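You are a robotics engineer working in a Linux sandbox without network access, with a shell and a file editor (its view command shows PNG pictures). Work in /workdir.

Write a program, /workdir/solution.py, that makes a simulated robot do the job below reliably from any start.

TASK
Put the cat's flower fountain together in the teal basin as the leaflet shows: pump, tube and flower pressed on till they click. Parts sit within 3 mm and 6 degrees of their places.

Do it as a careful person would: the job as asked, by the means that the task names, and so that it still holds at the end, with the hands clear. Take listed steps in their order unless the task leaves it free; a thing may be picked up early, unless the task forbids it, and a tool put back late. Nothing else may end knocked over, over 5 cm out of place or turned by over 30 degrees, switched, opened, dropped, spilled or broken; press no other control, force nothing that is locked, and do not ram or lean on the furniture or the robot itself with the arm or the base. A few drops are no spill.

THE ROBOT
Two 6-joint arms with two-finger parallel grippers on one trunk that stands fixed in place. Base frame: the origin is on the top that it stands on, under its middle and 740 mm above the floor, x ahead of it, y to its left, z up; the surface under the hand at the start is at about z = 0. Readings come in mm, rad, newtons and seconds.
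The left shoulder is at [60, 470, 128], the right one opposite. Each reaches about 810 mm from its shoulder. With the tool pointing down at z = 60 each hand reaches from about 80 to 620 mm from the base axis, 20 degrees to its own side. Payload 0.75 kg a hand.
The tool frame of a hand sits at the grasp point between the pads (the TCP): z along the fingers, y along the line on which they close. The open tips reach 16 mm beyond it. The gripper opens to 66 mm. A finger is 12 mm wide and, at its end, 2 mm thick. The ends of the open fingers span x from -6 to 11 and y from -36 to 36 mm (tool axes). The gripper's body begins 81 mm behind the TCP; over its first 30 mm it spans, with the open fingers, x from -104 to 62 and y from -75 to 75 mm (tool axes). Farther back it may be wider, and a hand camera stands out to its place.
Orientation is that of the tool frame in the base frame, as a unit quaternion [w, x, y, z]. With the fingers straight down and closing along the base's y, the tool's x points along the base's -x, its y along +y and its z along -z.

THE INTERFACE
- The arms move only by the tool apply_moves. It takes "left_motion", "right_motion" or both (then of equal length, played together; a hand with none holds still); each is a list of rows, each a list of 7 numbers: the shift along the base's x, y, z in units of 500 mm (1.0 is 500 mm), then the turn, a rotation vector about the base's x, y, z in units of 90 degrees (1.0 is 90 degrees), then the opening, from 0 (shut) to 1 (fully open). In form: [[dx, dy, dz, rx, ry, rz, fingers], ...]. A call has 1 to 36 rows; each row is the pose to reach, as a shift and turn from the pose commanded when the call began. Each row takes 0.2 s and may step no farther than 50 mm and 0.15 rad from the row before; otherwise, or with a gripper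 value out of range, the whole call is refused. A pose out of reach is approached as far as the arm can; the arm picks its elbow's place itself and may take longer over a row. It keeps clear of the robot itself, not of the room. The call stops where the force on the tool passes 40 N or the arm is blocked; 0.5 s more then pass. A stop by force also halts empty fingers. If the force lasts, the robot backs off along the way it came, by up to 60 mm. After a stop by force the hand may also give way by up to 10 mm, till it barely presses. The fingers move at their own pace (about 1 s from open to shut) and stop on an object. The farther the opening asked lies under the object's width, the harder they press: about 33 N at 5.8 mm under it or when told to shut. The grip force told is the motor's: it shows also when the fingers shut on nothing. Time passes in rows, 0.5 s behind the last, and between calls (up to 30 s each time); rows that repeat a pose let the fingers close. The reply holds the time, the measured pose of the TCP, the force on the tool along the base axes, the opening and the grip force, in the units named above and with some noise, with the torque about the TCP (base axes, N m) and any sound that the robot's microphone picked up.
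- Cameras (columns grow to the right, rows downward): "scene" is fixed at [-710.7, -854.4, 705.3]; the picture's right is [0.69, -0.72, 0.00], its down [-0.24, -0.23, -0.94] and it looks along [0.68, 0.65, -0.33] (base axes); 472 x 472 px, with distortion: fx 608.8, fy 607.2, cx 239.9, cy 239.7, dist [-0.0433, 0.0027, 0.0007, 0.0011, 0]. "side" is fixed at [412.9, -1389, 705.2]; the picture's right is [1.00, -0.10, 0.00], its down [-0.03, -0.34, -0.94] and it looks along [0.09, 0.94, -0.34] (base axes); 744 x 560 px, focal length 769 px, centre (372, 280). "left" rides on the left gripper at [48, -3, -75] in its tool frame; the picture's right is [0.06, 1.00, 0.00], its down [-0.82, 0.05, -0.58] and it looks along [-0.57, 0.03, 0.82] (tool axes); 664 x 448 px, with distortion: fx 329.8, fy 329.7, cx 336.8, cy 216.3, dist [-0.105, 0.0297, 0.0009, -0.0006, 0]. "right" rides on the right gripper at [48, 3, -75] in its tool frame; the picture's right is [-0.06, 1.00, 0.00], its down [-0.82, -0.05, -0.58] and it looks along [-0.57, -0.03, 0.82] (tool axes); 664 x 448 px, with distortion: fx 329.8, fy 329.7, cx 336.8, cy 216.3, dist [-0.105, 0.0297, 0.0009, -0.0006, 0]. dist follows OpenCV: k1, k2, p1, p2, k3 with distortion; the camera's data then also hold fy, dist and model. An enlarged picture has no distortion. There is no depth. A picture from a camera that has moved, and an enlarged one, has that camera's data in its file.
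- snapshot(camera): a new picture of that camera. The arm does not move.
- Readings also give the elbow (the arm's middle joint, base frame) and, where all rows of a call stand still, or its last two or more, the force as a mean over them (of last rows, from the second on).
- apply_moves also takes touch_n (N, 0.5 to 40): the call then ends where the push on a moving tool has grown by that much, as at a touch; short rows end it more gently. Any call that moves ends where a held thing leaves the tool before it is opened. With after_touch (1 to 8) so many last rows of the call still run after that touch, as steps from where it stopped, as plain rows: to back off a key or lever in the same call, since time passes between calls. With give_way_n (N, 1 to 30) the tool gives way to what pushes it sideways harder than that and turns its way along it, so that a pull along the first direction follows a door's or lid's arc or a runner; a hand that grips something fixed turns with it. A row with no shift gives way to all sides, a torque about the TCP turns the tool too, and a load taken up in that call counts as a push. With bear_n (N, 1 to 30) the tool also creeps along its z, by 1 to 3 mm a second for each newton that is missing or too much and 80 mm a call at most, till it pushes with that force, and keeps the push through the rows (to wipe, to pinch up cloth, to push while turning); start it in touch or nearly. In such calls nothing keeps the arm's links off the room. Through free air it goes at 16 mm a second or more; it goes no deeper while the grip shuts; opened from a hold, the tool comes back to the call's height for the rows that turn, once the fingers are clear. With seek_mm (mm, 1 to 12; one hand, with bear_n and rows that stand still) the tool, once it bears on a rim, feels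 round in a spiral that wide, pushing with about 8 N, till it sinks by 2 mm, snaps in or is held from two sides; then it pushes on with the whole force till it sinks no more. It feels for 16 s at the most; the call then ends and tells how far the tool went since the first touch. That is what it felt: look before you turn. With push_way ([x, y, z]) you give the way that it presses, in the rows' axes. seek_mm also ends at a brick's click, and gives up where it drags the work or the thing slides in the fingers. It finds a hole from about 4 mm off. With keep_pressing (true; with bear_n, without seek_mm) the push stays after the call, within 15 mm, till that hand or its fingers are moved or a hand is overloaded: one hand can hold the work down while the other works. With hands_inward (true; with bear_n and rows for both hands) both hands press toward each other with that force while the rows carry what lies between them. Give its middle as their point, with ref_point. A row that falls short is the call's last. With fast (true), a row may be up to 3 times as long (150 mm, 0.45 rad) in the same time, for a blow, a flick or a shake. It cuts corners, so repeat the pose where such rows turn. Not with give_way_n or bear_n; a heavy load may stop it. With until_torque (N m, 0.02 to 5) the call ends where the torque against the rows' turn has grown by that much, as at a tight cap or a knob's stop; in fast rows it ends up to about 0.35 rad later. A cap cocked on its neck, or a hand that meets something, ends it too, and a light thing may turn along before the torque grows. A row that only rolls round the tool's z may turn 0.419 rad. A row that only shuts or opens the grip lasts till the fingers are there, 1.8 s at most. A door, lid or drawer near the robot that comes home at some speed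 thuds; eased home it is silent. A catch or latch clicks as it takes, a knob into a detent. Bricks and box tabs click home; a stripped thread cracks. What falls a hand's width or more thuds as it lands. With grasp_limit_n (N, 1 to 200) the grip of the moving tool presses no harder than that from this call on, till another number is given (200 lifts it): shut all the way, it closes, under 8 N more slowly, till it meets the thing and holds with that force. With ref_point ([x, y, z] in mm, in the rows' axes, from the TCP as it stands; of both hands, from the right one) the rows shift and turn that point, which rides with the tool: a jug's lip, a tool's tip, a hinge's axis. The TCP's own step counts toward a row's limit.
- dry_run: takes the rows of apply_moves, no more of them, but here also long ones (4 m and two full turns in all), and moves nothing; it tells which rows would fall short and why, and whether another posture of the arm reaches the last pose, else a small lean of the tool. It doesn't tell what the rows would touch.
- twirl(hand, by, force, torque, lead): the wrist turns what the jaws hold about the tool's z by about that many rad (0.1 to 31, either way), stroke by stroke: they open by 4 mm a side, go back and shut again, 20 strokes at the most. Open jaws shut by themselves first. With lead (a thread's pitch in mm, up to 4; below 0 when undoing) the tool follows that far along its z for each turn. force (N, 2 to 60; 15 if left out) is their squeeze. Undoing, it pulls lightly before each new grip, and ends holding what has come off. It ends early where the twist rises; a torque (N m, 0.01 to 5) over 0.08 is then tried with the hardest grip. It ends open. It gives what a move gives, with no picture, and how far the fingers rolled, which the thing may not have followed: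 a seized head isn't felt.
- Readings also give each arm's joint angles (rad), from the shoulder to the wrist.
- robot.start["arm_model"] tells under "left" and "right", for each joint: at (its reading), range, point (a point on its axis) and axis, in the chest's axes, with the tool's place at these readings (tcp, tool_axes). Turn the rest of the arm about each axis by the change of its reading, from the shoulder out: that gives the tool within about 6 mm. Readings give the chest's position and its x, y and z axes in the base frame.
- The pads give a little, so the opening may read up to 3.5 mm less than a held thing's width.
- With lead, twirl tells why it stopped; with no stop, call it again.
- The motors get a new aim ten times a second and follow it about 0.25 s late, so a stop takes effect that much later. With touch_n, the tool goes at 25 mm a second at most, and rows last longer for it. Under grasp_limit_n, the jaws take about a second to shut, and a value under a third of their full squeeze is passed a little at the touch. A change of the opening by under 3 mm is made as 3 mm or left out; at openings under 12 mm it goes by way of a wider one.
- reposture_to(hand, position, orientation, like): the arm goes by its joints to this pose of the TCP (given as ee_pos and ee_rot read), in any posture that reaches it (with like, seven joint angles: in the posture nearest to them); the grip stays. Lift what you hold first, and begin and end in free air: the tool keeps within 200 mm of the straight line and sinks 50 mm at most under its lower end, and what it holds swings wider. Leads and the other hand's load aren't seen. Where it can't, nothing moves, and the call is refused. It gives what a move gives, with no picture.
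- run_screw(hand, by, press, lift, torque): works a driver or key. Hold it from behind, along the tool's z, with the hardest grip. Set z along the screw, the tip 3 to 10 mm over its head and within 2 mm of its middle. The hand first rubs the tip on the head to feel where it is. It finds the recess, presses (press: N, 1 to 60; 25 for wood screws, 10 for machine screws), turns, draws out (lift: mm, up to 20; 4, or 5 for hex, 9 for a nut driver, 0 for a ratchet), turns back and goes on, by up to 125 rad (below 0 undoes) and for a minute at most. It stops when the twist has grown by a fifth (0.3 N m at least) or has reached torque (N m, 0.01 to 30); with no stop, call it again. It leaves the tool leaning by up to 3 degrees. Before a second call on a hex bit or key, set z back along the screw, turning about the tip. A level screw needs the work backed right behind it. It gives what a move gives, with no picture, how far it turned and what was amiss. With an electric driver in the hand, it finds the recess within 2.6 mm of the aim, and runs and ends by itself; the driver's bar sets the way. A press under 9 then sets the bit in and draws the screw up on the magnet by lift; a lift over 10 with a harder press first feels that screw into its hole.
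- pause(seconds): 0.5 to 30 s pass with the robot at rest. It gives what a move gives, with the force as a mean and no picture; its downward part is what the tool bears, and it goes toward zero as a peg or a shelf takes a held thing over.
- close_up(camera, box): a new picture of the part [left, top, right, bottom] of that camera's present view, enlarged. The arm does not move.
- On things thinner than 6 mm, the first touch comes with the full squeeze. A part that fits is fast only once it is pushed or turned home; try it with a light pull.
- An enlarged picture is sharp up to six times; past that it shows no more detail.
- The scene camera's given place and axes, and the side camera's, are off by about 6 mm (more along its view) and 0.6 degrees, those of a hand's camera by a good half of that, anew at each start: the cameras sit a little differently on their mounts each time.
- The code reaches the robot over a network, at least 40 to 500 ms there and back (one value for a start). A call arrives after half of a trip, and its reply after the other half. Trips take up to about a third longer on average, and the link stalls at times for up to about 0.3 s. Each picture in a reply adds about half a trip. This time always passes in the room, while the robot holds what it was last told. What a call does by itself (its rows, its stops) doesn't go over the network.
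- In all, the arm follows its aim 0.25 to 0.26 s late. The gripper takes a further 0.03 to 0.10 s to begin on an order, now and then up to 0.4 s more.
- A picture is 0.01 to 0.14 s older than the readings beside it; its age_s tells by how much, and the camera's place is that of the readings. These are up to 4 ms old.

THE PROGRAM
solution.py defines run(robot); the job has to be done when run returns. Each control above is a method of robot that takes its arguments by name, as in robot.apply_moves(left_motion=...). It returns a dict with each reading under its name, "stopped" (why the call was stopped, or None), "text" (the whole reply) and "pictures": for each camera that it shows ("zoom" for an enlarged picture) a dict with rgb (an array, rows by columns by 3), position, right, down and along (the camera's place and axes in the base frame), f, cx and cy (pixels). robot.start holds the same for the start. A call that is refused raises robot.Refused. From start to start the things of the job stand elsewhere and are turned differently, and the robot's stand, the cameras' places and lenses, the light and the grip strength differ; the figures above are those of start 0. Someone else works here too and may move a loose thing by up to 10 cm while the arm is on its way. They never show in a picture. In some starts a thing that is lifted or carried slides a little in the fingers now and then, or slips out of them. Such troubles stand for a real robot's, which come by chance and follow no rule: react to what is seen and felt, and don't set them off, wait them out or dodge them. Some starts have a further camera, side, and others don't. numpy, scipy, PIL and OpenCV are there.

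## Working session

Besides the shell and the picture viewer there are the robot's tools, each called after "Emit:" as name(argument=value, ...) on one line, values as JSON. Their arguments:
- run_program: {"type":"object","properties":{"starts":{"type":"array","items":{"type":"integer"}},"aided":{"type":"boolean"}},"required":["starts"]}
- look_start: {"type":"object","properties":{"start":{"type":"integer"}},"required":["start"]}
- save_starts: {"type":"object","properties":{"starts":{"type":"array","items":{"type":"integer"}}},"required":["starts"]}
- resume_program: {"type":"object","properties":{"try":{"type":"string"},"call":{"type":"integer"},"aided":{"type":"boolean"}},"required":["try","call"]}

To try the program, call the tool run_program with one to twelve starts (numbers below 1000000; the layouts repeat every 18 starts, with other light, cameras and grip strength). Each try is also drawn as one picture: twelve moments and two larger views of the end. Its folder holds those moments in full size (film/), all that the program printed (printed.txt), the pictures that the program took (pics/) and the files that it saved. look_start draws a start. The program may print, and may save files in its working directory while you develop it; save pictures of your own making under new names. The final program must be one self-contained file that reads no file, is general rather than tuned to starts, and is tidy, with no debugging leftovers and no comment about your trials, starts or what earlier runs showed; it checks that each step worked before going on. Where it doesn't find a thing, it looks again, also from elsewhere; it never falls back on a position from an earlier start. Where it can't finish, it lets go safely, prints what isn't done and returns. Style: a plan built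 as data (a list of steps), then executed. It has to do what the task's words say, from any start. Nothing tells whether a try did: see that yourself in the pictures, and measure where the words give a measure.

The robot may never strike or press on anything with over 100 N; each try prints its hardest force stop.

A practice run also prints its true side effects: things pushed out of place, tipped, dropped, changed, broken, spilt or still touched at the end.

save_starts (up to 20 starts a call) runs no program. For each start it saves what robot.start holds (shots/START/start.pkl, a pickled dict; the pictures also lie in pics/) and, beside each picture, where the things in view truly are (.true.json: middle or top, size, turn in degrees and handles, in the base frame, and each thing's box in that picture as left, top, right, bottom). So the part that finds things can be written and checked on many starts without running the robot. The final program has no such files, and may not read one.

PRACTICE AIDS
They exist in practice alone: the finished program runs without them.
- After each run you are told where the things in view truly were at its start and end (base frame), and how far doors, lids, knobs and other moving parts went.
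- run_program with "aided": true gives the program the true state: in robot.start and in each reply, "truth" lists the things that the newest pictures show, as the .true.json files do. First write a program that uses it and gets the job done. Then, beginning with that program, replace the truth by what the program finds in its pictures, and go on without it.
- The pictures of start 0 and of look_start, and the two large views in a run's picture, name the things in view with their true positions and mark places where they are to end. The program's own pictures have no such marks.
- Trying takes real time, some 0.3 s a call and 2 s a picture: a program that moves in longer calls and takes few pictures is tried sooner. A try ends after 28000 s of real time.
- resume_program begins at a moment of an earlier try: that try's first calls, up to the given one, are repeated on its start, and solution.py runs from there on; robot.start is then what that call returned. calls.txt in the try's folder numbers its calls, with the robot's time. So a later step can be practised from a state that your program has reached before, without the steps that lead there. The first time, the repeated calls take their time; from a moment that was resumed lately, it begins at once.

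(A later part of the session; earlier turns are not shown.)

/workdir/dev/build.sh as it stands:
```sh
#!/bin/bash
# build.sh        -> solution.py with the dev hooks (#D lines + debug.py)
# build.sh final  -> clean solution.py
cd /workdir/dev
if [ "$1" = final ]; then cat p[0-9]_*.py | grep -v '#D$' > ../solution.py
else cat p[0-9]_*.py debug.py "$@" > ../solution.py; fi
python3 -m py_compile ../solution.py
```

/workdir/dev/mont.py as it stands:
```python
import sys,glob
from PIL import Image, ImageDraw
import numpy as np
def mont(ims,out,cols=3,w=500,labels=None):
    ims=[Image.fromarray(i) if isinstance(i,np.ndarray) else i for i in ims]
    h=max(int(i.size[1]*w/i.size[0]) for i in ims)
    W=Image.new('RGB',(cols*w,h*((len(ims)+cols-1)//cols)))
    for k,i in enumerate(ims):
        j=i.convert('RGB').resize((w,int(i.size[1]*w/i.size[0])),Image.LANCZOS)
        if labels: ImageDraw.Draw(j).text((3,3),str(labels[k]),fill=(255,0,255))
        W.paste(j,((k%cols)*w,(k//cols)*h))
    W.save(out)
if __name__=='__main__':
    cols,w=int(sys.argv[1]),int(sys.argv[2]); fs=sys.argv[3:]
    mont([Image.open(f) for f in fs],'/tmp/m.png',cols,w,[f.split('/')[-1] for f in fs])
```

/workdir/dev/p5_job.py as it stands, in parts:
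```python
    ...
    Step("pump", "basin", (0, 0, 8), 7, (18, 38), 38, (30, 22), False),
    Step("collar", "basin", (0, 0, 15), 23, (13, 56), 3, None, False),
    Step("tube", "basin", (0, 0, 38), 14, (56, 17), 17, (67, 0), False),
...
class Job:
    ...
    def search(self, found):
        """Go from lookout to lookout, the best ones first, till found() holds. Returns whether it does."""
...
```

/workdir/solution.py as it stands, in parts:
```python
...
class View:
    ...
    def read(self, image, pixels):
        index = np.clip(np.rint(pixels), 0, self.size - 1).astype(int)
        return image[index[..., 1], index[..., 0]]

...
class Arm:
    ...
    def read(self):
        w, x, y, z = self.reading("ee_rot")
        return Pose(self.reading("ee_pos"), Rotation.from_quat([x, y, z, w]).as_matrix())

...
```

```bash
cd /workdir/dev; sed -i 's/Step("collar", "basin", (0, 0, 15), 23, (13, 56), 3, None, False)/Step("collar", "basin", (0, 0, 15), 23, (13, 56), 4, None, False)/' p5_job.py; grep -n '"collar", "basin"' p5_job.py; ./build.sh final; cd ..; python3 -m pyflakes solution.py 2>&1 | head -5; python3 - <<'EOF'
import ast,re,collections
src=open('/workdir/solution.py').read()
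tree=ast.parse(src)
words=collections.Counter(re.findall(r"[A-Za-z_][A-Za-z_0-9]*",src))
for n in ast.walk(tree):
    if isinstance(n,(ast.FunctionDef,ast.ClassDef)) and words[n.name]<2 and not n.name.startswith("__"): print("unused def",n.name)
    if isinstance(n,ast.FunctionDef):
        loads={m.id for m in ast.walk(n) if isinstance(m,ast.Name) and isinstance(m.ctx,ast.Load)}
        for m in ast.walk(n):
            if isinstance(m,ast.Name) and isinstance(m.ctx,ast.Store) and m.id not in loads and m.id!="_": print("unused local",n.name,m.id)
        for a in n.args.args:
            if a.arg not in loads and a.arg!="self": print("unused arg",n.name,a.arg)
for n in tree.body:
    if isinstance(n,ast.Assign):
        for m in ast.walk(n.targets[0]):
            if isinstance(m,ast.Name) and words[m.id]<2: print("unused global",m.id)
print("long",[i+1 for i,l in enumerate(src.split("\n")) if len(l)>120], "lines",src.count("\n"))
print([w for w in ("say","dbg","report","rel_truth","mischief","truth","open","pickle","DEV_SHORT") if re.search(r"\b%s\("%w,src) or (w in("truth","pickle","DEV_SHORT") and w in src)])
EOF
sed -n '/^def persist/,$p' solution.py; grep -n -B2 -A1 "^# -----" solution.py | head -40
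```

```text
12:    Step("collar", "basin", (0, 0, 15), 23, (13, 56), 4, None, False),
python3.13: No module named pyflakes
unused arg edges eye
unused arg edges gap
long [] lines 1452
[]
def persist(robot, job, action, step):
    """Try the action, and after a trouble recover and try again. Returns whether it got done."""
    failures = 0
    while failures < ATTEMPTS:
        try:
            if failures:
                job.recover(step)
            action(step)
            return True
        except (Trouble, robot.Refused) as trouble:
            print(f"At the {step.kind}: {trouble}")
            failures += ATTEMPTS / 2 if isinstance(trouble, Missing) else 1
    return False


def run(robot):
    job = Job(robot)
    for step in PLAN:
        if not persist(robot, job, job.do, step):
            break
    persist(robot, job, job.withdraw, step)
    print("Not done: " + ", ".join(job.loose) if job.loose else "The fountain is put together.")
10-
11-
12:# ---------------------------------------------------------------- geometry
13-
--
64-ORIGIN = Pose(np.zeros(3), np.eye(3))
65-
66:# ---------------------------------------------------------------- the parts' shapes
67-
--
235-
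236-
237:# ---------------------------------------------------------------- pictures and edge fitting
238-
--
432-
433-
434:# ---------------------------------------------------------------- one arm
435-
--
651-
652-
653:# ---------------------------------------------------------------- finding things
654-
--
799-
800-
801:# ---------------------------------------------------------------- the plan
802-
```

```bash
cd /workdir/dev; printf '\n' | cat - p1_shapes.py > /tmp/p1 && cp /tmp/p1 p1_shapes.py; ./build.sh final; sed -n 62,69p ../solution.py; md5sum ../solution.py; cp ../solution.py final_040.txt
```

```text
ORIGIN = Pose(np.zeros(3), np.eye(3))


# ---------------------------------------------------------------- the parts' shapes

def circle(radius, z, x=0.0, y=0.0, lobes=0.0):
5c8286ed62a71821969dd844ef881ba5  ../solution.py
```

Emit:
run_program(starts=[151,152,153,154,155,156,157,158,159,160,161,162])

```text
start 151: the program ran to its end; ended at 712 s after 402 calls; force stops 0; side effects: none; picture: runs/040_start151/film.png
truly, at the start (base frame, mm): fountain basin middle [267.0, 14.0, 39.0], turned -99.0 degrees; foam collar middle [298.0, 156.0, 19.0], turned -99.0 degrees; filter dish middle [411.0, 266.0, 18.0], turned -99.0 degrees; charcoal pod middle [174.0, -94.0, 15.0], turned -99.0 degrees; charcoal pod middle [248.0, -127.0, 15.0], turned -99.0 degrees; drinking disc middle [321.0, -271.0, 21.0], turned -99.0 degrees; fountain pump middle [214.0, 147.0, 30.0], turned -99.0 degrees; riser tube middle [237.0, 217.0, 42.0], turned -99.0 degrees; flower spout middle [170.0, -185.0, 24.0], turned -99.0 degrees; flower fountain board middle [309.0, 7.0, 12.0], turned -99.0 degrees; water purifier board middle [310.0,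 70.0, -168.0], turned -90.0 degrees; flower fountain leaflet middle [648.0, 366.0, 133.0], turned -91.0 degrees
truly, at the end (base frame, mm): fountain basin middle [267.0, 14.0, 39.0], turned -99.0 degrees; foam collar middle [267.0, 14.0, 34.0], turned -80.0 degrees; filter dish middle [267.0, 13.0, 64.0], turned -102.0 degrees; charcoal pod middle [258.0, -30.0, 64.0], turned -101.0 degrees; charcoal pod middle [277.0, 55.0, 64.0], turned -104.0 degrees; drinking disc middle [267.0, 13.0, 86.0], turned -101.0 degrees; fountain pump middle [267.0, 14.0, 38.0], turned -103.0 degrees; riser tube middle [267.0, 14.0, 80.0], turned -99.0 degrees; flower spout middle [267.0, 14.0, 119.0], turned -96.0 degrees; green t-shirt middle [361.0, -502.0, 32.0], its own corners (two of the hem, then the upper outer ends) [[365.0, -581.0, 1.0], [357.0, -509.0, 1.0], [459.0, -453.0, 1.0], [284.0, -557.0, 1.0]], the middle of its top edge [383.0, -418.0, 5.0], 20% lying open; flower fountain leaflet middle [648.0, 366.0, 133.0], turned -91.0 degrees; flower fountain board middle [309.0, 7.0, 12.0], turned -99.0 degrees
At the pump: stopped in row 6 (left hand): the held thing left the tool; the commanded pose is now the measured one
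At the collar: the part is not seen where it should be
At the disc: stopped in row 6 (right hand): the held thing left the tool; the commanded pose is now the measured one
At the disc: the disc is no longer where it was
At the disc: the disc is no longer where it was
The fountain is put together.

start 152: the program ran to its end; ended at 428 s after 290 calls; force stops 0; side effects: none; picture: runs/040_start152/film.png
truly, at the start (base frame, mm): fountain basin middle [265.0, -25.0, 39.0], turned -90.0 degrees; foam collar middle [272.0, 120.0, 19.0], turned -90.0 degrees; filter dish middle [366.0, 247.0, 18.0], turned -90.0 degrees; charcoal pod middle [190.0, -147.0, 15.0], turned -90.0 degrees; charcoal pod middle [268.0, -167.0, 15.0], turned -90.0 degrees; drinking disc middle [364.0, -297.0, 21.0], turned -90.0 degrees; fountain pump middle [191.0, 97.0, 30.0], turned -90.0 degrees; riser tube middle [202.0, 170.0, 42.0], turned -90.0 degrees; flower spout middle [201.0, -237.0, 24.0], turned -90.0 degrees; flower fountain board middle [307.0, -25.0, 12.0], turned -90.0 degrees; resin cartridge middle [422.0, -205.0, -142.0], turned -90.0 degrees; filter housing middle [418.0, 342.0, -110.0], turned -90.0 degrees; filter base middle [366.0, 70.0, -141.0], turned -90.0 degrees; green t-shirt middle [361.0, -502.0, 32.0], its own corners (two of the hem, then the upper outer ends) [[365.0, -581.0, 1.0], [357.0, -509.0, 1.0], [459.0, -453.0, 1.0], [284.0, -557.0, 1.0]], the middle of its top edge [383.0, -418.0, 5.0], 20% lying open; water purifier board middle [310.0, 70.0, -168.0], turned -90.0 degrees; flower fountain leaflet middle [666.0, 364.0, 133.0], turned -91.0 degrees
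truly, at the end (base frame, mm): fountain basin middle [265.0, -25.0, 39.0], turned -90.0 degrees; foam collar middle [265.0, -25.0, 34.0], turned -91.0 degrees; filter dish middle [264.0, -25.0, 64.0], turned -91.0 degrees; charcoal pod middle [263.0, -67.0, 64.0], turned -90.0 degrees; charcoal pod middle [265.0, 18.0, 64.0], turned -90.0 degrees; drinking disc middle [264.0, -24.0, 86.0], turned -94.0 degrees; riser tube middle [265.0, -25.0, 80.0], turned -81.0 degrees; flower spout middle [265.0, -25.0, 119.0], turned -80.0 degrees; green t-shirt middle [361.0, -502.0, 32.0], its own corners (two of the hem, then the upper outer ends) [[365.0, -581.0, 1.0], [357.0, -509.0, 1.0], [459.0, -453.0, 1.0], [284.0, -557.0, 1.0]], the middle of its top edge [383.0, -418.0, 5.0], 20% lying open; filter housing middle [418.0, 342.0, -110.0], turned -90.0 degrees; flower fountain leaflet middle [666.0, 364.0, 133.0], turned -91.0 degrees; flower fountain board middle [307.0, -25.0, 12.0], turned -90.0 degrees; resin cartridge middle [422.0, -205.0, -142.0], turned -90.0 degrees
truly, parts that move: brown carton back bottom flap turns from 90 (shut) to 0 (open) degrees: 0 at the start, 0 to 0 on the way, 0 at the end; brown carton left bottom flap turns from 90 (shut) to 0 (open) degrees: 0 at the start, 0 to 0 on the way, 0 at the end
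The fountain is put together.

start 153: the program ran to its end; ended at 525 s after 302 calls; force stops 0; side effects: none; picture: runs/040_start153/film.png
truly, at the start (base frame, mm): fountain basin middle [270.0, 15.0, 39.0], turned -89.0 degrees; foam collar middle [273.0, 160.0, 19.0], turned -89.0 degrees; filter dish middle [363.0, 289.0, 18.0], turned -89.0 degrees; charcoal pod middle [199.0, -109.0, 15.0], turned -89.0 degrees; charcoal pod middle [277.0, -127.0, 15.0], turned -89.0 degrees; drinking disc middle [376.0, -255.0, 21.0], turned -89.0 degrees; fountain pump middle [193.0, 135.0, 30.0], turned -89.0 degrees; riser tube middle [202.0, 208.0, 42.0], turned -89.0 degrees; flower spout middle [212.0, -199.0, 24.0], turned -89.0 degrees; flower fountain board middle [312.0, 16.0, 12.0], turned -89.0 degrees; water purifier board middle [310.0, 70.0, -168.0], turned -90.0 degrees; flower fountain leaflet middle [663.0, 366.0, 133.0], turned -88.0 degrees
truly, at the end (base frame, mm): fountain basin middle [270.0, 14.0, 39.0], turned -89.0 degrees; foam collar middle [269.0, 15.0, 34.0], turned -89.0 degrees; filter dish middle [270.0, 14.0, 64.0], turned -89.0 degrees; charcoal pod middle [268.0, 57.0, 64.0], turned -89.0 degrees; charcoal pod middle [270.0, -29.0, 64.0], turned -89.0 degrees; drinking disc middle [269.0, 14.0, 86.0], turned -88.0 degrees; fountain pump middle [270.0, 14.0, 38.0], turned -89.0 degrees; riser tube middle [270.0, 14.0, 80.0], turned -80.0 degrees; flower spout middle [270.0, 14.0, 119.0], turned -88.0 degrees; green t-shirt middle [361.0, -502.0, 32.0], its own corners (two of the hem, then the upper outer ends) [[365.0, -581.0, 1.0], [357.0, -509.0, 1.0], [459.0, -453.0, 1.0], [284.0, -557.0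, 1.0]], the middle of its top edge [383.0, -418.0, 5.0], 20% lying open; flower fountain leaflet middle [663.0, 366.0, 133.0], turned -88.0 degrees; flower fountain board middle [312.0, 15.0, 12.0], turned -89.0 degrees
The fountain is put together.

start 154: the program ran to its end; ended at 1146 s after 578 calls; force stops 0; side effects: none; picture: runs/040_start154/film.png
truly, at the start (base frame, mm): fountain basin middle [251.0, 9.0, 39.0], turned -84.0 degrees; foam collar middle [244.0, 154.0, 19.0], turned -84.0 degrees; filter dish middle [325.0, 289.0, 18.0], turned -84.0 degrees; charcoal pod middle [190.0, -120.0, 15.0], turned -84.0 degrees; charcoal pod middle [269.0, -132.0, 15.0], turned -84.0 degrees; drinking disc middle [377.0, -252.0, 21.0], turned -84.0 degrees; fountain pump middle [166.0, 123.0, 30.0], turned -84.0 degrees; riser tube middle [170.0, 197.0, 42.0], turned -84.0 degrees; flower spout middle [209.0, -208.0, 24.0], turned -84.0 degrees; flower fountain board middle [293.0, 13.0, 12.0], turned -84.0 degrees; flower fountain leaflet middle [630.0, 361.0, 133.0], turned -85.0 degrees; resin cartridge middle [422.0, -205.0, -142.0], turned -90.0 degrees; filter base middle [366.0, 70.0, -141.0], turned -90.0 degrees; water purifier board middle [310.0, 70.0, -168.0], turned -90.0 degrees; green t-shirt middle [361.0, -502.0, 32.0], its own corners (two of the hem, then the upper outer ends) [[365.0, -581.0, 1.0], [357.0, -509.0, 1.0], [459.0, -453.0, 1.0], [284.0, -557.0, 1.0]], the middle of its top edge [383.0, -418.0, 5.0], 20% lying open
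truly, at the end (base frame, mm): fountain basin middle [251.0, 9.0, 39.0], turned -84.0 degrees; foam collar middle [252.0, 8.0, 34.0], turned -94.0 degrees; filter dish middle [251.0, 8.0, 64.0], turned -88.0 degrees; charcoal pod middle [250.0, 52.0, 64.0], turned -82.0 degrees; charcoal pod middle [252.0, -35.0, 64.0], turned -89.0 degrees; drinking disc middle [252.0, 9.0, 86.0], turned -77.0 degrees; fountain pump middle [251.0, 9.0, 38.0], turned -100.0 degrees; riser tube middle [251.0, 9.0, 80.0], turned -83.0 degrees; flower spout middle [168.0, -215.0, 26.0], turned -87.0 degrees; flower fountain leaflet middle [630.0, 361.0, 133.0], turned -85.0 degrees; green t-shirt middle [361.0, -502.0, 32.0], its own corners (two of the hem, then the upper outer ends) [[365.0, -581.0, 1.0], [357.0, -509.0, 1.0], [459.0, -453.0, 1.0], [284.0, -557.0, 1.0]], the middle of its top edge [383.0, -418.0, 5.0], 20% lying open; flower fountain board middle [293.0, 13.0, 12.0], turned -84.0 degrees
truly, parts that move: brown carton back bottom flap turns from 90 (shut) to 0 (open) degrees: 0 at the start, 0 to 0 on the way, 0 at the end; brown carton front bottom flap turns from 90 (shut) to 0 (open) degrees: 0 at the start, 0 to 0 on the way, 0 at the end; brown carton left bottom flap turns from 90 (shut) to 0 (open) degrees: 0 at the start, 0 to 0 on the way, 0 at the end
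At the dish: stopped in row 1 (left hand): the held thing left the tool; the commanded pose is now the measured one
At the disc: stopped in row 10 (right hand): the held thing left the tool; the commanded pose is now the measured one
At the flower: the flower is not between the fingers
At the flower: the flower was not found
At the flower: the flower is no longer where it was
At the flower: the flower is no longer where it was
At the flower: the flower is no longer where it was
At the flower: the flower is no longer where it was
Not done: flower

start 155: the program ran to its end; ended at 595 s after 368 calls; force stops 0; side effects: none; picture: runs/040_start155/film.png
truly, at the start (base frame, mm): fountain basin middle [265.0, 22.0, 39.0], turned -86.0 degrees; foam collar middle [263.0, 167.0, 19.0], turned -86.0 degrees; filter dish middle [347.0, 299.0, 18.0], turned -86.0 degrees; charcoal pod middle [199.0, -105.0, 15.0], turned -86.0 degrees; charcoal pod middle [278.0, -120.0, 15.0], turned -86.0 degrees; drinking disc middle [382.0, -244.0, 21.0], turned -86.0 degrees; fountain pump middle [183.0, 139.0, 30.0], turned -86.0 degrees; riser tube middle [190.0, 212.0, 42.0], turned -86.0 degrees; flower spout middle [215.0, -194.0, 24.0], turned -86.0 degrees; flower fountain board middle [307.0, 24.0, 12.0], turned -86.0 degrees; flower fountain leaflet middle [662.0, 357.0, 133.0], turned -89.0 degrees; water purifier board middle [310.0, 70.0, -168.0], turned -90.0 degrees
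truly, at the end (base frame, mm): fountain basin middle [265.0, 19.0, 39.0], turned -86.0 degrees; foam collar middle [264.0, 19.0, 34.0], turned -82.0 degrees; filter dish middle [265.0, 20.0, 64.0], turned -88.0 degrees; charcoal pod middle [266.0, -24.0, 64.0], turned -87.0 degrees; charcoal pod middle [262.0, 63.0, 64.0], turned -86.0 degrees; drinking disc middle [264.0, 19.0, 86.0], turned -85.0 degrees; fountain pump middle [265.0, 19.0, 38.0], turned -84.0 degrees; riser tube middle [265.0, 19.0, 80.0], turned -77.0 degrees; flower spout middle [265.0, 19.0, 119.0], turned -82.0 degrees; green t-shirt middle [361.0, -502.0, 32.0], its own corners (two of the hem, then the upper outer ends) [[365.0, -581.0, 1.0], [357.0, -509.0, 1.0], [459.0, -453.0, 1.0], [284.0, -557.0, 1.0]], the middle of its top edge [383.0, -418.0, 5.0], 20% lying open; flower fountain leaflet middle [662.0, 357.0, 133.0], turned -89.0 degrees; flower fountain board middle [307.0, 24.0, 12.0], turned -86.0 degrees
truly, parts that move: fold-out airer turns from 0 (shut) to 90 (open) degrees: 0 at the start, 0 to 0 on the way, 0 at the end
At the collar: the part is not seen where it should be
At the tube: the tube is not in its place
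The fountain is put together.

start 156: the program ran to its end; ended at 520 s after 332 calls; force stops 0; side effects: none; picture: runs/040_start156/film.png
truly, at the start (base frame, mm): fountain basin middle [271.0, -13.0, 39.0], turned -88.0 degrees; foam collar middle [273.0, 132.0, 19.0], turned -88.0 degrees; filter dish middle [361.0, 263.0, 18.0], turned -88.0 degrees; charcoal pod middle [201.0, -137.0, 15.0], turned -88.0 degrees; charcoal pod middle [280.0, -155.0, 15.0], turned -88.0 degrees; drinking disc middle [381.0, -281.0, 21.0], turned -88.0 degrees; fountain pump middle [193.0, 107.0, 30.0], turned -88.0 degrees; riser tube middle [201.0, 180.0, 42.0], turned -88.0 degrees; flower spout middle [216.0, -227.0, 24.0], turned -88.0 degrees; flower fountain board middle [313.0, -11.0, 12.0], turned -88.0 degrees; flower fountain leaflet middle [659.0, 361.0, 133.0], turned -90.0 degrees
truly, at the end (base frame, mm): fountain basin middle [271.0, -12.0, 39.0], turned -88.0 degrees; foam collar middle [270.0, -12.0, 34.0], turned -84.0 degrees; filter dish middle [270.0, -13.0, 64.0], turned -87.0 degrees; charcoal pod middle [271.0, -56.0, 64.0], turned -87.0 degrees; charcoal pod middle [267.0, 31.0, 64.0], turned -87.0 degrees; drinking disc middle [270.0, -12.0, 86.0], turned -93.0 degrees; fountain pump middle [271.0, -12.0, 38.0], turned -84.0 degrees; riser tube middle [271.0, -12.0, 80.0], turned -85.0 degrees; flower spout middle [271.0, -12.0, 119.0], turned -87.0 degrees; green t-shirt middle [361.0, -502.0, 32.0], its own corners (two of the hem, then the upper outer ends) [[365.0, -581.0, 1.0], [357.0, -509.0, 1.0], [459.0, -453.0, 1.0], [284.0, -557.0, 1.0]], the middle of its top edge [383.0, -418.0, 5.0], 20% lying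 open; flower fountain leaflet middle [659.0, 361.0, 133.0], turned -90.0 degrees; flower fountain board middle [313.0, -11.0, 12.0], turned -88.0 degrees
At the tube: stopped in row 5 (left hand): the held thing left the tool; the commanded pose is now the measured one
The fountain is put together.

start 157: the program ran to its end; ended at 563 s after 320 calls; force stops 0; side effects: none; picture: runs/040_start157/film.png
truly, at the start (base frame, mm): fountain basin middle [260.0, 9.0, 39.0], turned -89.0 degrees; foam collar middle [264.0, 154.0, 19.0], turned -89.0 degrees; filter dish middle [354.0, 283.0, 18.0], turned -89.0 degrees; charcoal pod middle [189.0, -115.0, 15.0], turned -89.0 degrees; charcoal pod middle [268.0, -133.0, 15.0], turned -89.0 degrees; drinking disc middle [367.0, -261.0, 21.0], turned -89.0 degrees; fountain pump middle [184.0, 129.0, 30.0], turned -89.0 degrees; riser tube middle [193.0, 202.0, 42.0], turned -89.0 degrees; flower spout middle [203.0, -205.0, 24.0], turned -89.0 degrees; flower fountain board middle [302.0, 10.0, 12.0], turned -89.0 degrees; resin cartridge middle [422.0, -205.0, -142.0], turned -90.0 degrees; filter housing middle [418.0, 342.0, -110.0], turned -90.0 degrees; flower fountain leaflet middle [654.0, 366.0, 133.0], turned -90.0 degrees; filter base middle [366.0, 70.0, -141.0], turned -90.0 degrees; water purifier board middle [310.0, 70.0, -168.0], turned -90.0 degrees; green t-shirt middle [361.0, -502.0, 32.0], its own corners (two of the hem, then the upper outer ends) [[365.0, -581.0, 1.0], [357.0, -509.0, 1.0], [459.0, -453.0, 1.0], [284.0, -557.0, 1.0]], the middle of its top edge [383.0, -418.0, 5.0], 20% lying open
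truly, at the end (base frame, mm): fountain basin middle [260.0, 7.0, 39.0], turned -89.0 degrees; foam collar middle [260.0, 7.0, 34.0], turned -88.0 degrees; filter dish middle [259.0, 7.0, 64.0], turned -87.0 degrees; charcoal pod middle [257.0, 50.0, 64.0], turned -87.0 degrees; charcoal pod middle [261.0, -36.0, 64.0], turned -88.0 degrees; drinking disc middle [260.0, 7.0, 86.0], turned -89.0 degrees; fountain pump middle [260.0, 7.0, 38.0], turned -88.0 degrees; riser tube middle [260.0, 7.0, 80.0], turned -82.0 degrees; flower spout middle [260.0, 7.0, 119.0], turned -89.0 degrees; green t-shirt middle [361.0, -502.0, 32.0], its own corners (two of the hem, then the upper outer ends) [[365.0, -581.0, 1.0], [357.0, -509.0, 1.0], [459.0, -453.0, 1.0], [284.0, -557.0, 1.0]], the middle of its top edge [383.0, -418.0, 5.0], 20% lying open; filter housing middle [418.0, 342.0, -110.0], turned -90.0 degrees; flower fountain leaflet middle [654.0, 366.0, 133.0], turned -90.0 degrees; resin cartridge middle [422.0, -205.0, -142.0], turned -90.0 degrees; flower fountain board middle [302.0, 10.0, 12.0], turned -89.0 degrees
truly, parts that move: brown carton back bottom flap turns from 90 (shut) to 0 (open) degrees: 0 at the start, 0 to 0 on the way, 0 at the end; brown carton left bottom flap turns from 90 (shut) to 0 (open) degrees: 0 at the start, 0 to 0 on the way, 0 at the end
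The fountain is put together.

start 158: the program ran to its end; ended at 416 s after 279 calls; force stops 0; side effects: none; picture: runs/040_start158/film.png
truly, at the start (base frame, mm): fountain basin middle [248.0, 10.0, 39.0], turned -90.0 degrees; foam collar middle [255.0, 155.0, 19.0], turned -90.0 degrees; filter dish middle [348.0, 282.0, 18.0], turned -90.0 degrees; charcoal pod middle [175.0, -112.0, 15.0], turned -90.0 degrees; charcoal pod middle [253.0, -132.0, 15.0], turned -90.0 degrees; drinking disc middle [349.0, -262.0, 21.0], turned -90.0 degrees; fountain pump middle [174.0, 132.0, 30.0], turned -90.0 degrees; riser tube middle [185.0, 205.0, 42.0], turned -90.0 degrees; flower spout middle [186.0, -202.0, 24.0], turned -90.0 degrees; flower fountain board middle [290.0, 10.0, 12.0], turned -90.0 degrees; flower fountain leaflet middle [644.0, 367.0, 133.0], turned -88.0 degrees; resin cartridge middle [422.0, -205.0, -142.0], turned -90.0 degrees; filter base middle [366.0, 70.0, -141.0], turned -90.0 degrees; green t-shirt middle [361.0, -502.0, 32.0], its own corners (two of the hem, then the upper outer ends) [[365.0, -581.0, 1.0], [357.0, -509.0, 1.0], [459.0, -453.0, 1.0], [284.0, -557.0, 1.0]], the middle of its top edge [383.0, -418.0, 5.0], 20% lying open
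truly, at the end (base frame, mm): fountain basin middle [248.0, 10.0, 39.0], turned -90.0 degrees; foam collar middle [248.0, 11.0, 34.0], turned -91.0 degrees; filter dish middle [248.0, 10.0, 64.0], turned -93.0 degrees; charcoal pod middle [250.0, 52.0, 64.0], turned -90.0 degrees; charcoal pod middle [245.0, -33.0, 64.0], turned -94.0 degrees; drinking disc middle [248.0, 11.0, 86.0], turned -90.0 degrees; fountain pump middle [248.0, 10.0, 38.0], turned -85.0 degrees; riser tube middle [248.0, 10.0, 80.0], turned -86.0 degrees; flower spout middle [248.0, 10.0, 119.0], turned -90.0 degrees; green t-shirt middle [361.0, -502.0, 32.0], its own corners (two of the hem, then the upper outer ends) [[365.0, -581.0, 1.0], [357.0, -509.0, 1.0], [459.0, -453.0, 1.0], [284.0, -557.0, 1.0]], the middle of its top edge [383.0, -418.0, 5.0], 20% lying open; flower fountain leaflet middle [644.0, 367.0, 133.0], turned -88.0 degrees; resin cartridge middle [422.0, -205.0, -142.0], turned -90.0 degrees; flower fountain board middle [290.0, 10.0, 12.0], turned -90.0 degrees
truly, parts that move: brown carton back bottom flap turns from 90 (shut) to 0 (open) degrees: 0 at the start, 0 to 0 on the way, 0 at the end; brown carton front bottom flap turns from 90 (shut) to 0 (open) degrees: 0 at the start, 0 to 0 on the way, 0 at the end; brown carton left bottom flap turns from 90 (shut) to 0 (open) degrees: 0 at the start, 0 to 0 on the way, 0 at the end
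The fountain is put together.

start 159: the program ran to its end; ended at 424 s after 290 calls; force stops 0; side effects: none; picture: runs/040_start159/film.png
truly, at the start (base frame, mm): fountain basin middle [260.0, 14.0, 39.0], turned -91.0 degrees; foam collar middle [270.0, 158.0, 19.0], turned -91.0 degrees; filter dish middle [365.0, 284.0, 18.0], turned -91.0 degrees; charcoal pod middle [184.0, -107.0, 15.0], turned -91.0 degrees; charcoal pod middle [262.0, -128.0, 15.0], turned -91.0 degrees; drinking disc middle [356.0, -260.0, 21.0], turned -91.0 degrees; fountain pump middle [189.0, 137.0, 30.0], turned -91.0 degrees; riser tube middle [201.0, 210.0, 42.0], turned -91.0 degrees; flower spout middle [194.0, -197.0, 24.0], turned -91.0 degrees; flower fountain board middle [302.0, 13.0, 12.0], turned -91.0 degrees; flower fountain leaflet middle [662.0, 356.0, 133.0], turned -92.0 degrees
truly, at the end (base frame, mm): fountain basin middle [260.0, 13.0, 39.0], turned -91.0 degrees; foam collar middle [260.0, 13.0, 34.0], turned -92.0 degrees; filter dish middle [260.0, 12.0, 64.0], turned -92.0 degrees; charcoal pod middle [258.0, -30.0, 64.0], turned -92.0 degrees; charcoal pod middle [261.0, 55.0, 64.0], turned -91.0 degrees; drinking disc middle [260.0, 12.0, 86.0], turned -95.0 degrees; fountain pump middle [260.0, 13.0, 38.0], turned -92.0 degrees; riser tube middle [260.0, 13.0, 80.0], turned -87.0 degrees; flower spout middle [260.0, 13.0, 119.0], turned -90.0 degrees; green t-shirt middle [361.0, -502.0, 32.0], its own corners (two of the hem, then the upper outer ends) [[365.0, -581.0, 1.0], [357.0, -509.0, 1.0], [459.0, -453.0, 1.0], [284.0, -557.0, 1.0]], the middle of its top edge [383.0, -418.0, 5.0], 20% lying open;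 flower fountain leaflet middle [662.0, 356.0, 133.0], turned -92.0 degrees; flower fountain board middle [302.0, 13.0, 12.0], turned -91.0 degrees
The fountain is put together.

start 160: the program ran to its end; ended at 420 s after 271 calls; force stops 0; side effects: none; picture: runs/040_start160/film.png
truly, at the start (base frame, mm): fountain basin middle [212.0, 41.0, 39.0], turned -97.0 degrees; foam collar middle [237.0, 184.0, 19.0], turned -97.0 degrees; filter dish middle [345.0, 299.0, 18.0], turned -97.0 degrees; charcoal pod middle [123.0, -71.0, 15.0], turned -97.0 degrees; charcoal pod middle [198.0, -100.0, 15.0], turned -97.0 degrees; drinking disc middle [277.0, -241.0, 21.0], turned -97.0 degrees; fountain pump middle [153.0, 172.0, 30.0], turned -97.0 degrees; riser tube middle [173.0, 243.0, 42.0], turned -97.0 degrees; flower spout middle [123.0, -161.0, 24.0], turned -97.0 degrees; flower fountain board middle [254.0, 36.0, 12.0], turned -97.0 degrees; flower fountain leaflet middle [602.0, 409.0, 133.0], turned -94.0 degrees; green t-shirt middle [311.0, -452.0, 32.0], its own corners (two of the hem, then the upper outer ends) [[315.0, -531.0, 1.0], [307.0, -459.0, 1.0], [409.0, -403.0, 1.0], [234.0, -507.0, 1.0]], the middle of its top edge [333.0, -368.0, 5.0], 20% lying open
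truly, at the end (base frame, mm): fountain basin middle [212.0, 41.0, 39.0], turned -97.0 degrees; foam collar middle [212.0, 41.0, 34.0], turned -78.0 degrees; filter dish middle [212.0, 42.0, 64.0], turned -98.0 degrees; charcoal pod middle [206.0, -1.0, 64.0], turned -97.0 degrees; charcoal pod middle [217.0, 84.0, 64.0], turned -97.0 degrees; drinking disc middle [211.0, 42.0, 86.0], turned -95.0 degrees; fountain pump middle [212.0, 41.0, 38.0], turned -99.0 degrees; riser tube middle [212.0, 41.0, 80.0], turned -79.0 degrees; flower spout middle [212.0, 41.0, 119.0], turned -96.0 degrees; green t-shirt middle [311.0, -452.0, 32.0], its own corners (two of the hem, then the upper outer ends) [[315.0, -531.0, 1.0], [307.0, -459.0, 1.0], [409.0, -403.0, 1.0], [234.0, -507.0, 1.0]], the middle of its top edge [333.0, -368.0, 5.0], 20% lying open; flower fountain leaflet middle [602.0, 409.0, 133.0], turned -94.0 degrees; flower fountain board middle [253.0, 36.0, 12.0], turned -97.0 degrees
The fountain is put together.

start 161: the program ran to its end; ended at 526 s after 316 calls; force stops 0; side effects: none; picture: runs/040_start161/film.png
truly, at the start (base frame, mm): fountain basin middle [231.0, 47.0, 39.0], turned -94.0 degrees; foam collar middle [249.0, 191.0, 19.0], turned -94.0 degrees; filter dish middle [351.0, 311.0, 18.0], turned -94.0 degrees; charcoal pod middle [148.0, -69.0, 15.0], turned -94.0 degrees; charcoal pod middle [224.0, -95.0, 15.0], turned -94.0 degrees; drinking disc middle [310.0, -232.0, 21.0], turned -94.0 degrees; fountain pump middle [166.0, 175.0, 30.0], turned -94.0 degrees; riser tube middle [183.0, 247.0, 42.0], turned -94.0 degrees; flower spout middle [152.0, -159.0, 24.0], turned -94.0 degrees; flower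 fountain board middle [273.0, 44.0, 12.0], turned -94.0 degrees; flower fountain leaflet middle [583.0, 418.0, 133.0], turned -92.0 degrees; filter housing middle [368.0, 392.0, -110.0], turned -90.0 degrees; resin cartridge middle [372.0, -155.0, -142.0], turned -90.0 degrees; sediment cartridge middle [280.0, -160.0, -142.0], turned -90.0 degrees; filter base middle [316.0, 120.0, -141.0], turned -90.0 degrees; green t-shirt middle [311.0, -452.0, 32.0], its own corners (two of the hem, then the upper outer ends) [[315.0, -531.0, 1.0], [307.0, -459.0, 1.0], [409.0, -403.0, 1.0], [234.0, -507.0, 1.0]], the middle of its top edge [333.0, -368.0, 5.0], 20% lying open
truly, at the end (base frame, mm): fountain basin middle [230.0, 48.0, 39.0], turned -95.0 degrees; foam collar middle [230.0, 48.0, 34.0], turned -80.0 degrees; filter dish middle [230.0, 47.0, 64.0], turned -94.0 degrees; charcoal pod middle [227.0, 3.0, 64.0], turned -96.0 degrees; charcoal pod middle [233.0, 91.0, 64.0], turned -96.0 degrees; drinking disc middle [230.0, 48.0, 86.0], turned -94.0 degrees; riser tube middle [230.0, 48.0, 80.0], turned -90.0 degrees; flower spout middle [230.0, 48.0, 119.0], turned -97.0 degrees; green t-shirt middle [311.0, -452.0, 32.0], its own corners (two of the hem, then the upper outer ends) [[315.0, -531.0, 1.0], [307.0, -459.0, 1.0], [409.0, -403.0, 1.0], [234.0, -507.0, 1.0]], the middle of its top edge [333.0, -368.0, 5.0], 20% lying open; flower fountain leaflet middle [583.0, 418.0, 133.0], turned -92.0 degrees; filter housing middle [368.0, 392.0, -110.0], turned -90.0 degrees; flower fountain board middle [273.0, 44.0, 12.0], turned -94.0 degrees; sediment cartridge middle [280.0, -160.0, -142.0], turned -90.0 degrees; resin cartridge middle [372.0, -155.0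, -142.0], turned -90.0 degrees
truly, parts that move: brown carton back bottom flap turns from 90 (shut) to 0 (open) degrees: 0 at the start, 0 to 0 on the way, 0 at the end; brown carton left bottom flap turns from 90 (shut) to 0 (open) degrees: 0 at the start, 0 to 0 on the way, 0 at the end
At the collar: the collar is not between the fingers
The fountain is put together.

start 162: the program ran to its end; ended at 420 s after 264 calls; force stops 0; side effects: none; picture: runs/040_start162/film.png
truly, at the start (base frame, mm): fountain basin middle [254.0, -19.0, 39.0], turned -94.0 degrees; foam collar middle [272.0, 125.0, 19.0], turned -94.0 degrees; filter dish middle [374.0, 245.0, 18.0], turned -94.0 degrees; charcoal pod middle [171.0, -135.0, 15.0], turned -94.0 degrees; charcoal pod middle [248.0, -161.0, 15.0], turned -94.0 degrees; drinking disc middle [334.0, -298.0, 21.0], turned -94.0 degrees; fountain pump middle [189.0, 108.0, 30.0], turned -94.0 degrees; riser tube middle [206.0, 180.0, 42.0], turned -94.0 degrees; flower spout middle [176.0, -226.0, 24.0], turned -94.0 degrees; flower fountain board middle [296.0, -22.0, 12.0], turned -94.0 degrees
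truly, at the end (base frame, mm): fountain basin middle [254.0, -19.0, 39.0], turned -94.0 degrees; foam collar middle [254.0, -19.0, 34.0], turned -95.0 degrees; filter dish middle [254.0, -19.0, 64.0], turned -94.0 degrees; charcoal pod middle [251.0, -62.0, 64.0], turned -98.0 degrees; charcoal pod middle [257.0, 23.0, 64.0], turned -94.0 degrees; drinking disc middle [254.0, -19.0, 86.0], turned -96.0 degrees; fountain pump middle [254.0, -19.0, 38.0], turned -95.0 degrees; riser tube middle [254.0, -19.0, 80.0], turned -88.0 degrees; flower spout middle [254.0, -19.0, 119.0], turned -93.0 degrees; green t-shirt middle [361.0, -502.0, 32.0], its own corners (two of the hem, then the upper outer ends) [[365.0, -581.0, 1.0], [357.0, -509.0, 1.0], [459.0, -453.0, 1.0], [284.0, -557.0, 1.0]], the middle of its top edge [383.0, -418.0, 5.0], 20% lying open; flower fountain leaflet middle [658.0, 369.0, 133.0], turned -90.0 degrees; flower fountain board middle [296.0, -22.0, 12.0], turned -94.0 degrees
The fountain is put together.
```

```bash
cd /workdir; cd runs/040_start154; ls; ls pics | grep png | tail -75 | tr '\n' ' '; sed -n '1,3p' calls.txt | cut -c1-200; grep -n "stopped\|left the" calls.txt | cut -c1-200
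```

```text
calls.txt
film
film.png
pics
printed.txt
solution.py
420_right.png 424_right.png 427_right.png 432_left.png 435_left.png 438_left.png 441_left.png 445_left.png 448_left.png 453_right.png 454_zoom.png 455_zoom.png 461_left.png 467_right.png 468_zoom.png 471_right.png 473_zoom.png 474_zoom.png 477_right.png 482_left.png 483_zoom.png 489_left.png 494_left.png 500_right.png 503_right.png 504_zoom.png 505_zoom.png 508_right.png 509_zoom.png 510_zoom.png 514_right.png 518_right.png 523_left.png 529_right.png 530_zoom.png 533_right.png 534_zoom.png 535_zoom.png 538_right.png 539_zoom.png 540_zoom.png 543_right.png 548_right.png 553_left.png 559_right.png 560_zoom.png 563_right.png 564_zoom.png 565_zoom.png 566_zoom.png 569_right.png 570_zoom.png 575_right.png 580_left.png 585_right.png 586_zoom.png 590_right.png 591_zoom.png 592_zoom.png 593_zoom.png 596_right.png 597_zoom.png 598_zoom.png 603_left.png 604_zoom.png 609_left.png 615_left.png 620_right.png 623_right.png 624_zoom.png 625_zoom.png 628_right.png 629_zoom.png 631_zoom.png 634_right.png 1 2.9 s apply_moves
2 3.7 s apply_moves
3 5.9 s apply_moves
```

```bash
cd /workdir/runs/040_start154; ls pics | grep png | sed -n '/^3[89]/p;/^4[01]/p' | tr '\n' ' '; python3 ../../dev/mont.py 3 440 pics/{420_right,424_right,427_right,628_right,629_zoom,631_zoom,634_right,620_right,623_right}.png
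```

```text
383_left.png 388_right.png 391_right.png 394_right.png 400_left.png 403_left.png 406_left.png 411_right.png 414_right.png 417_right.png 
```

View /tmp/m.png

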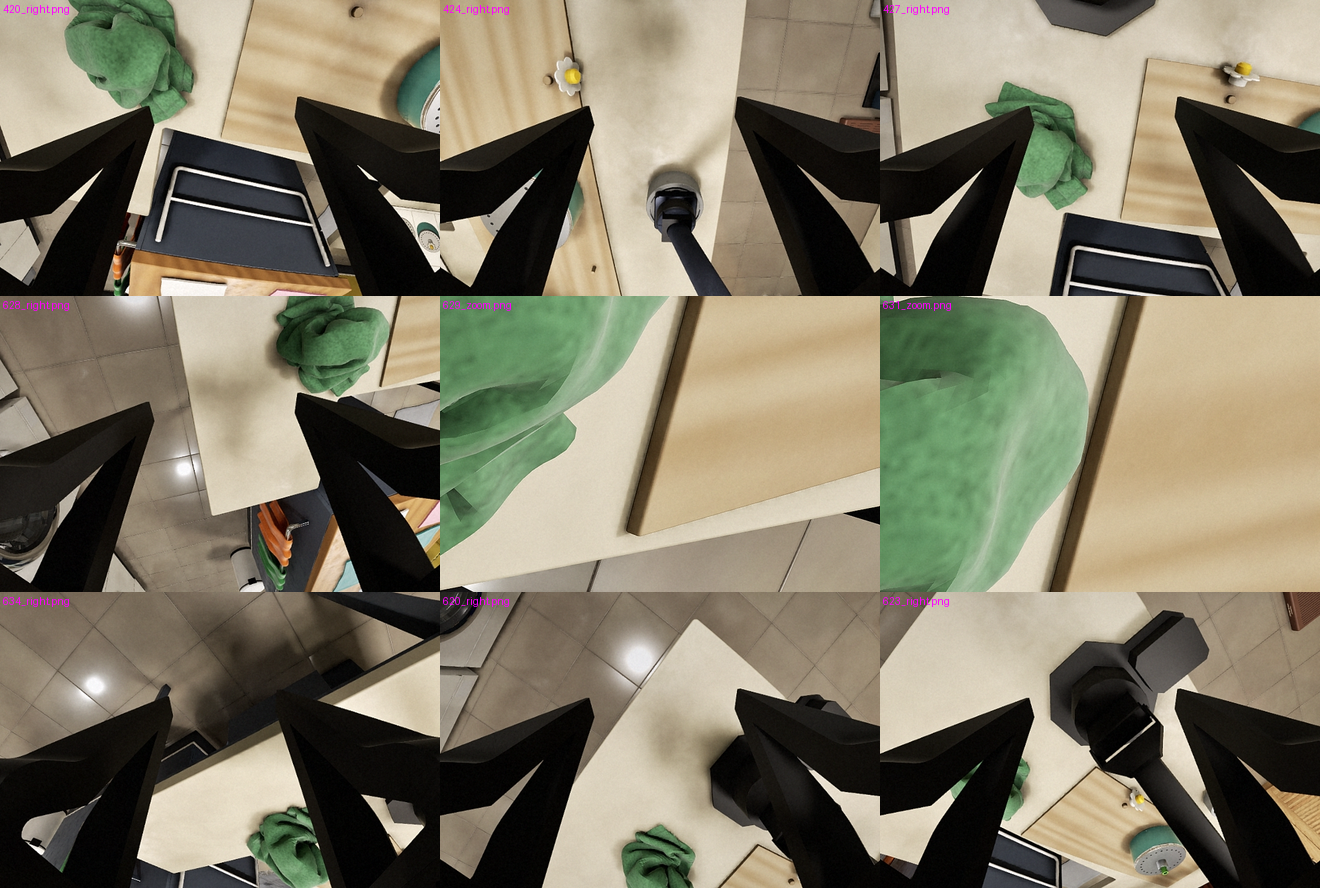

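```bash
cd /workdir/runs/040_start154; python3 ../../dev/mont.py 4 330 pics/{453_right,454_zoom,455_zoom,467_right,468_zoom,471_right,473_zoom,474_zoom,477_right,482_left,483_zoom,489_left,500_right,503_right,504_zoom,505_zoom,508_right,509_zoom,510_zoom,514_right}.png; cd ../../dev; ./build.sh
```

```text
(no output)
```

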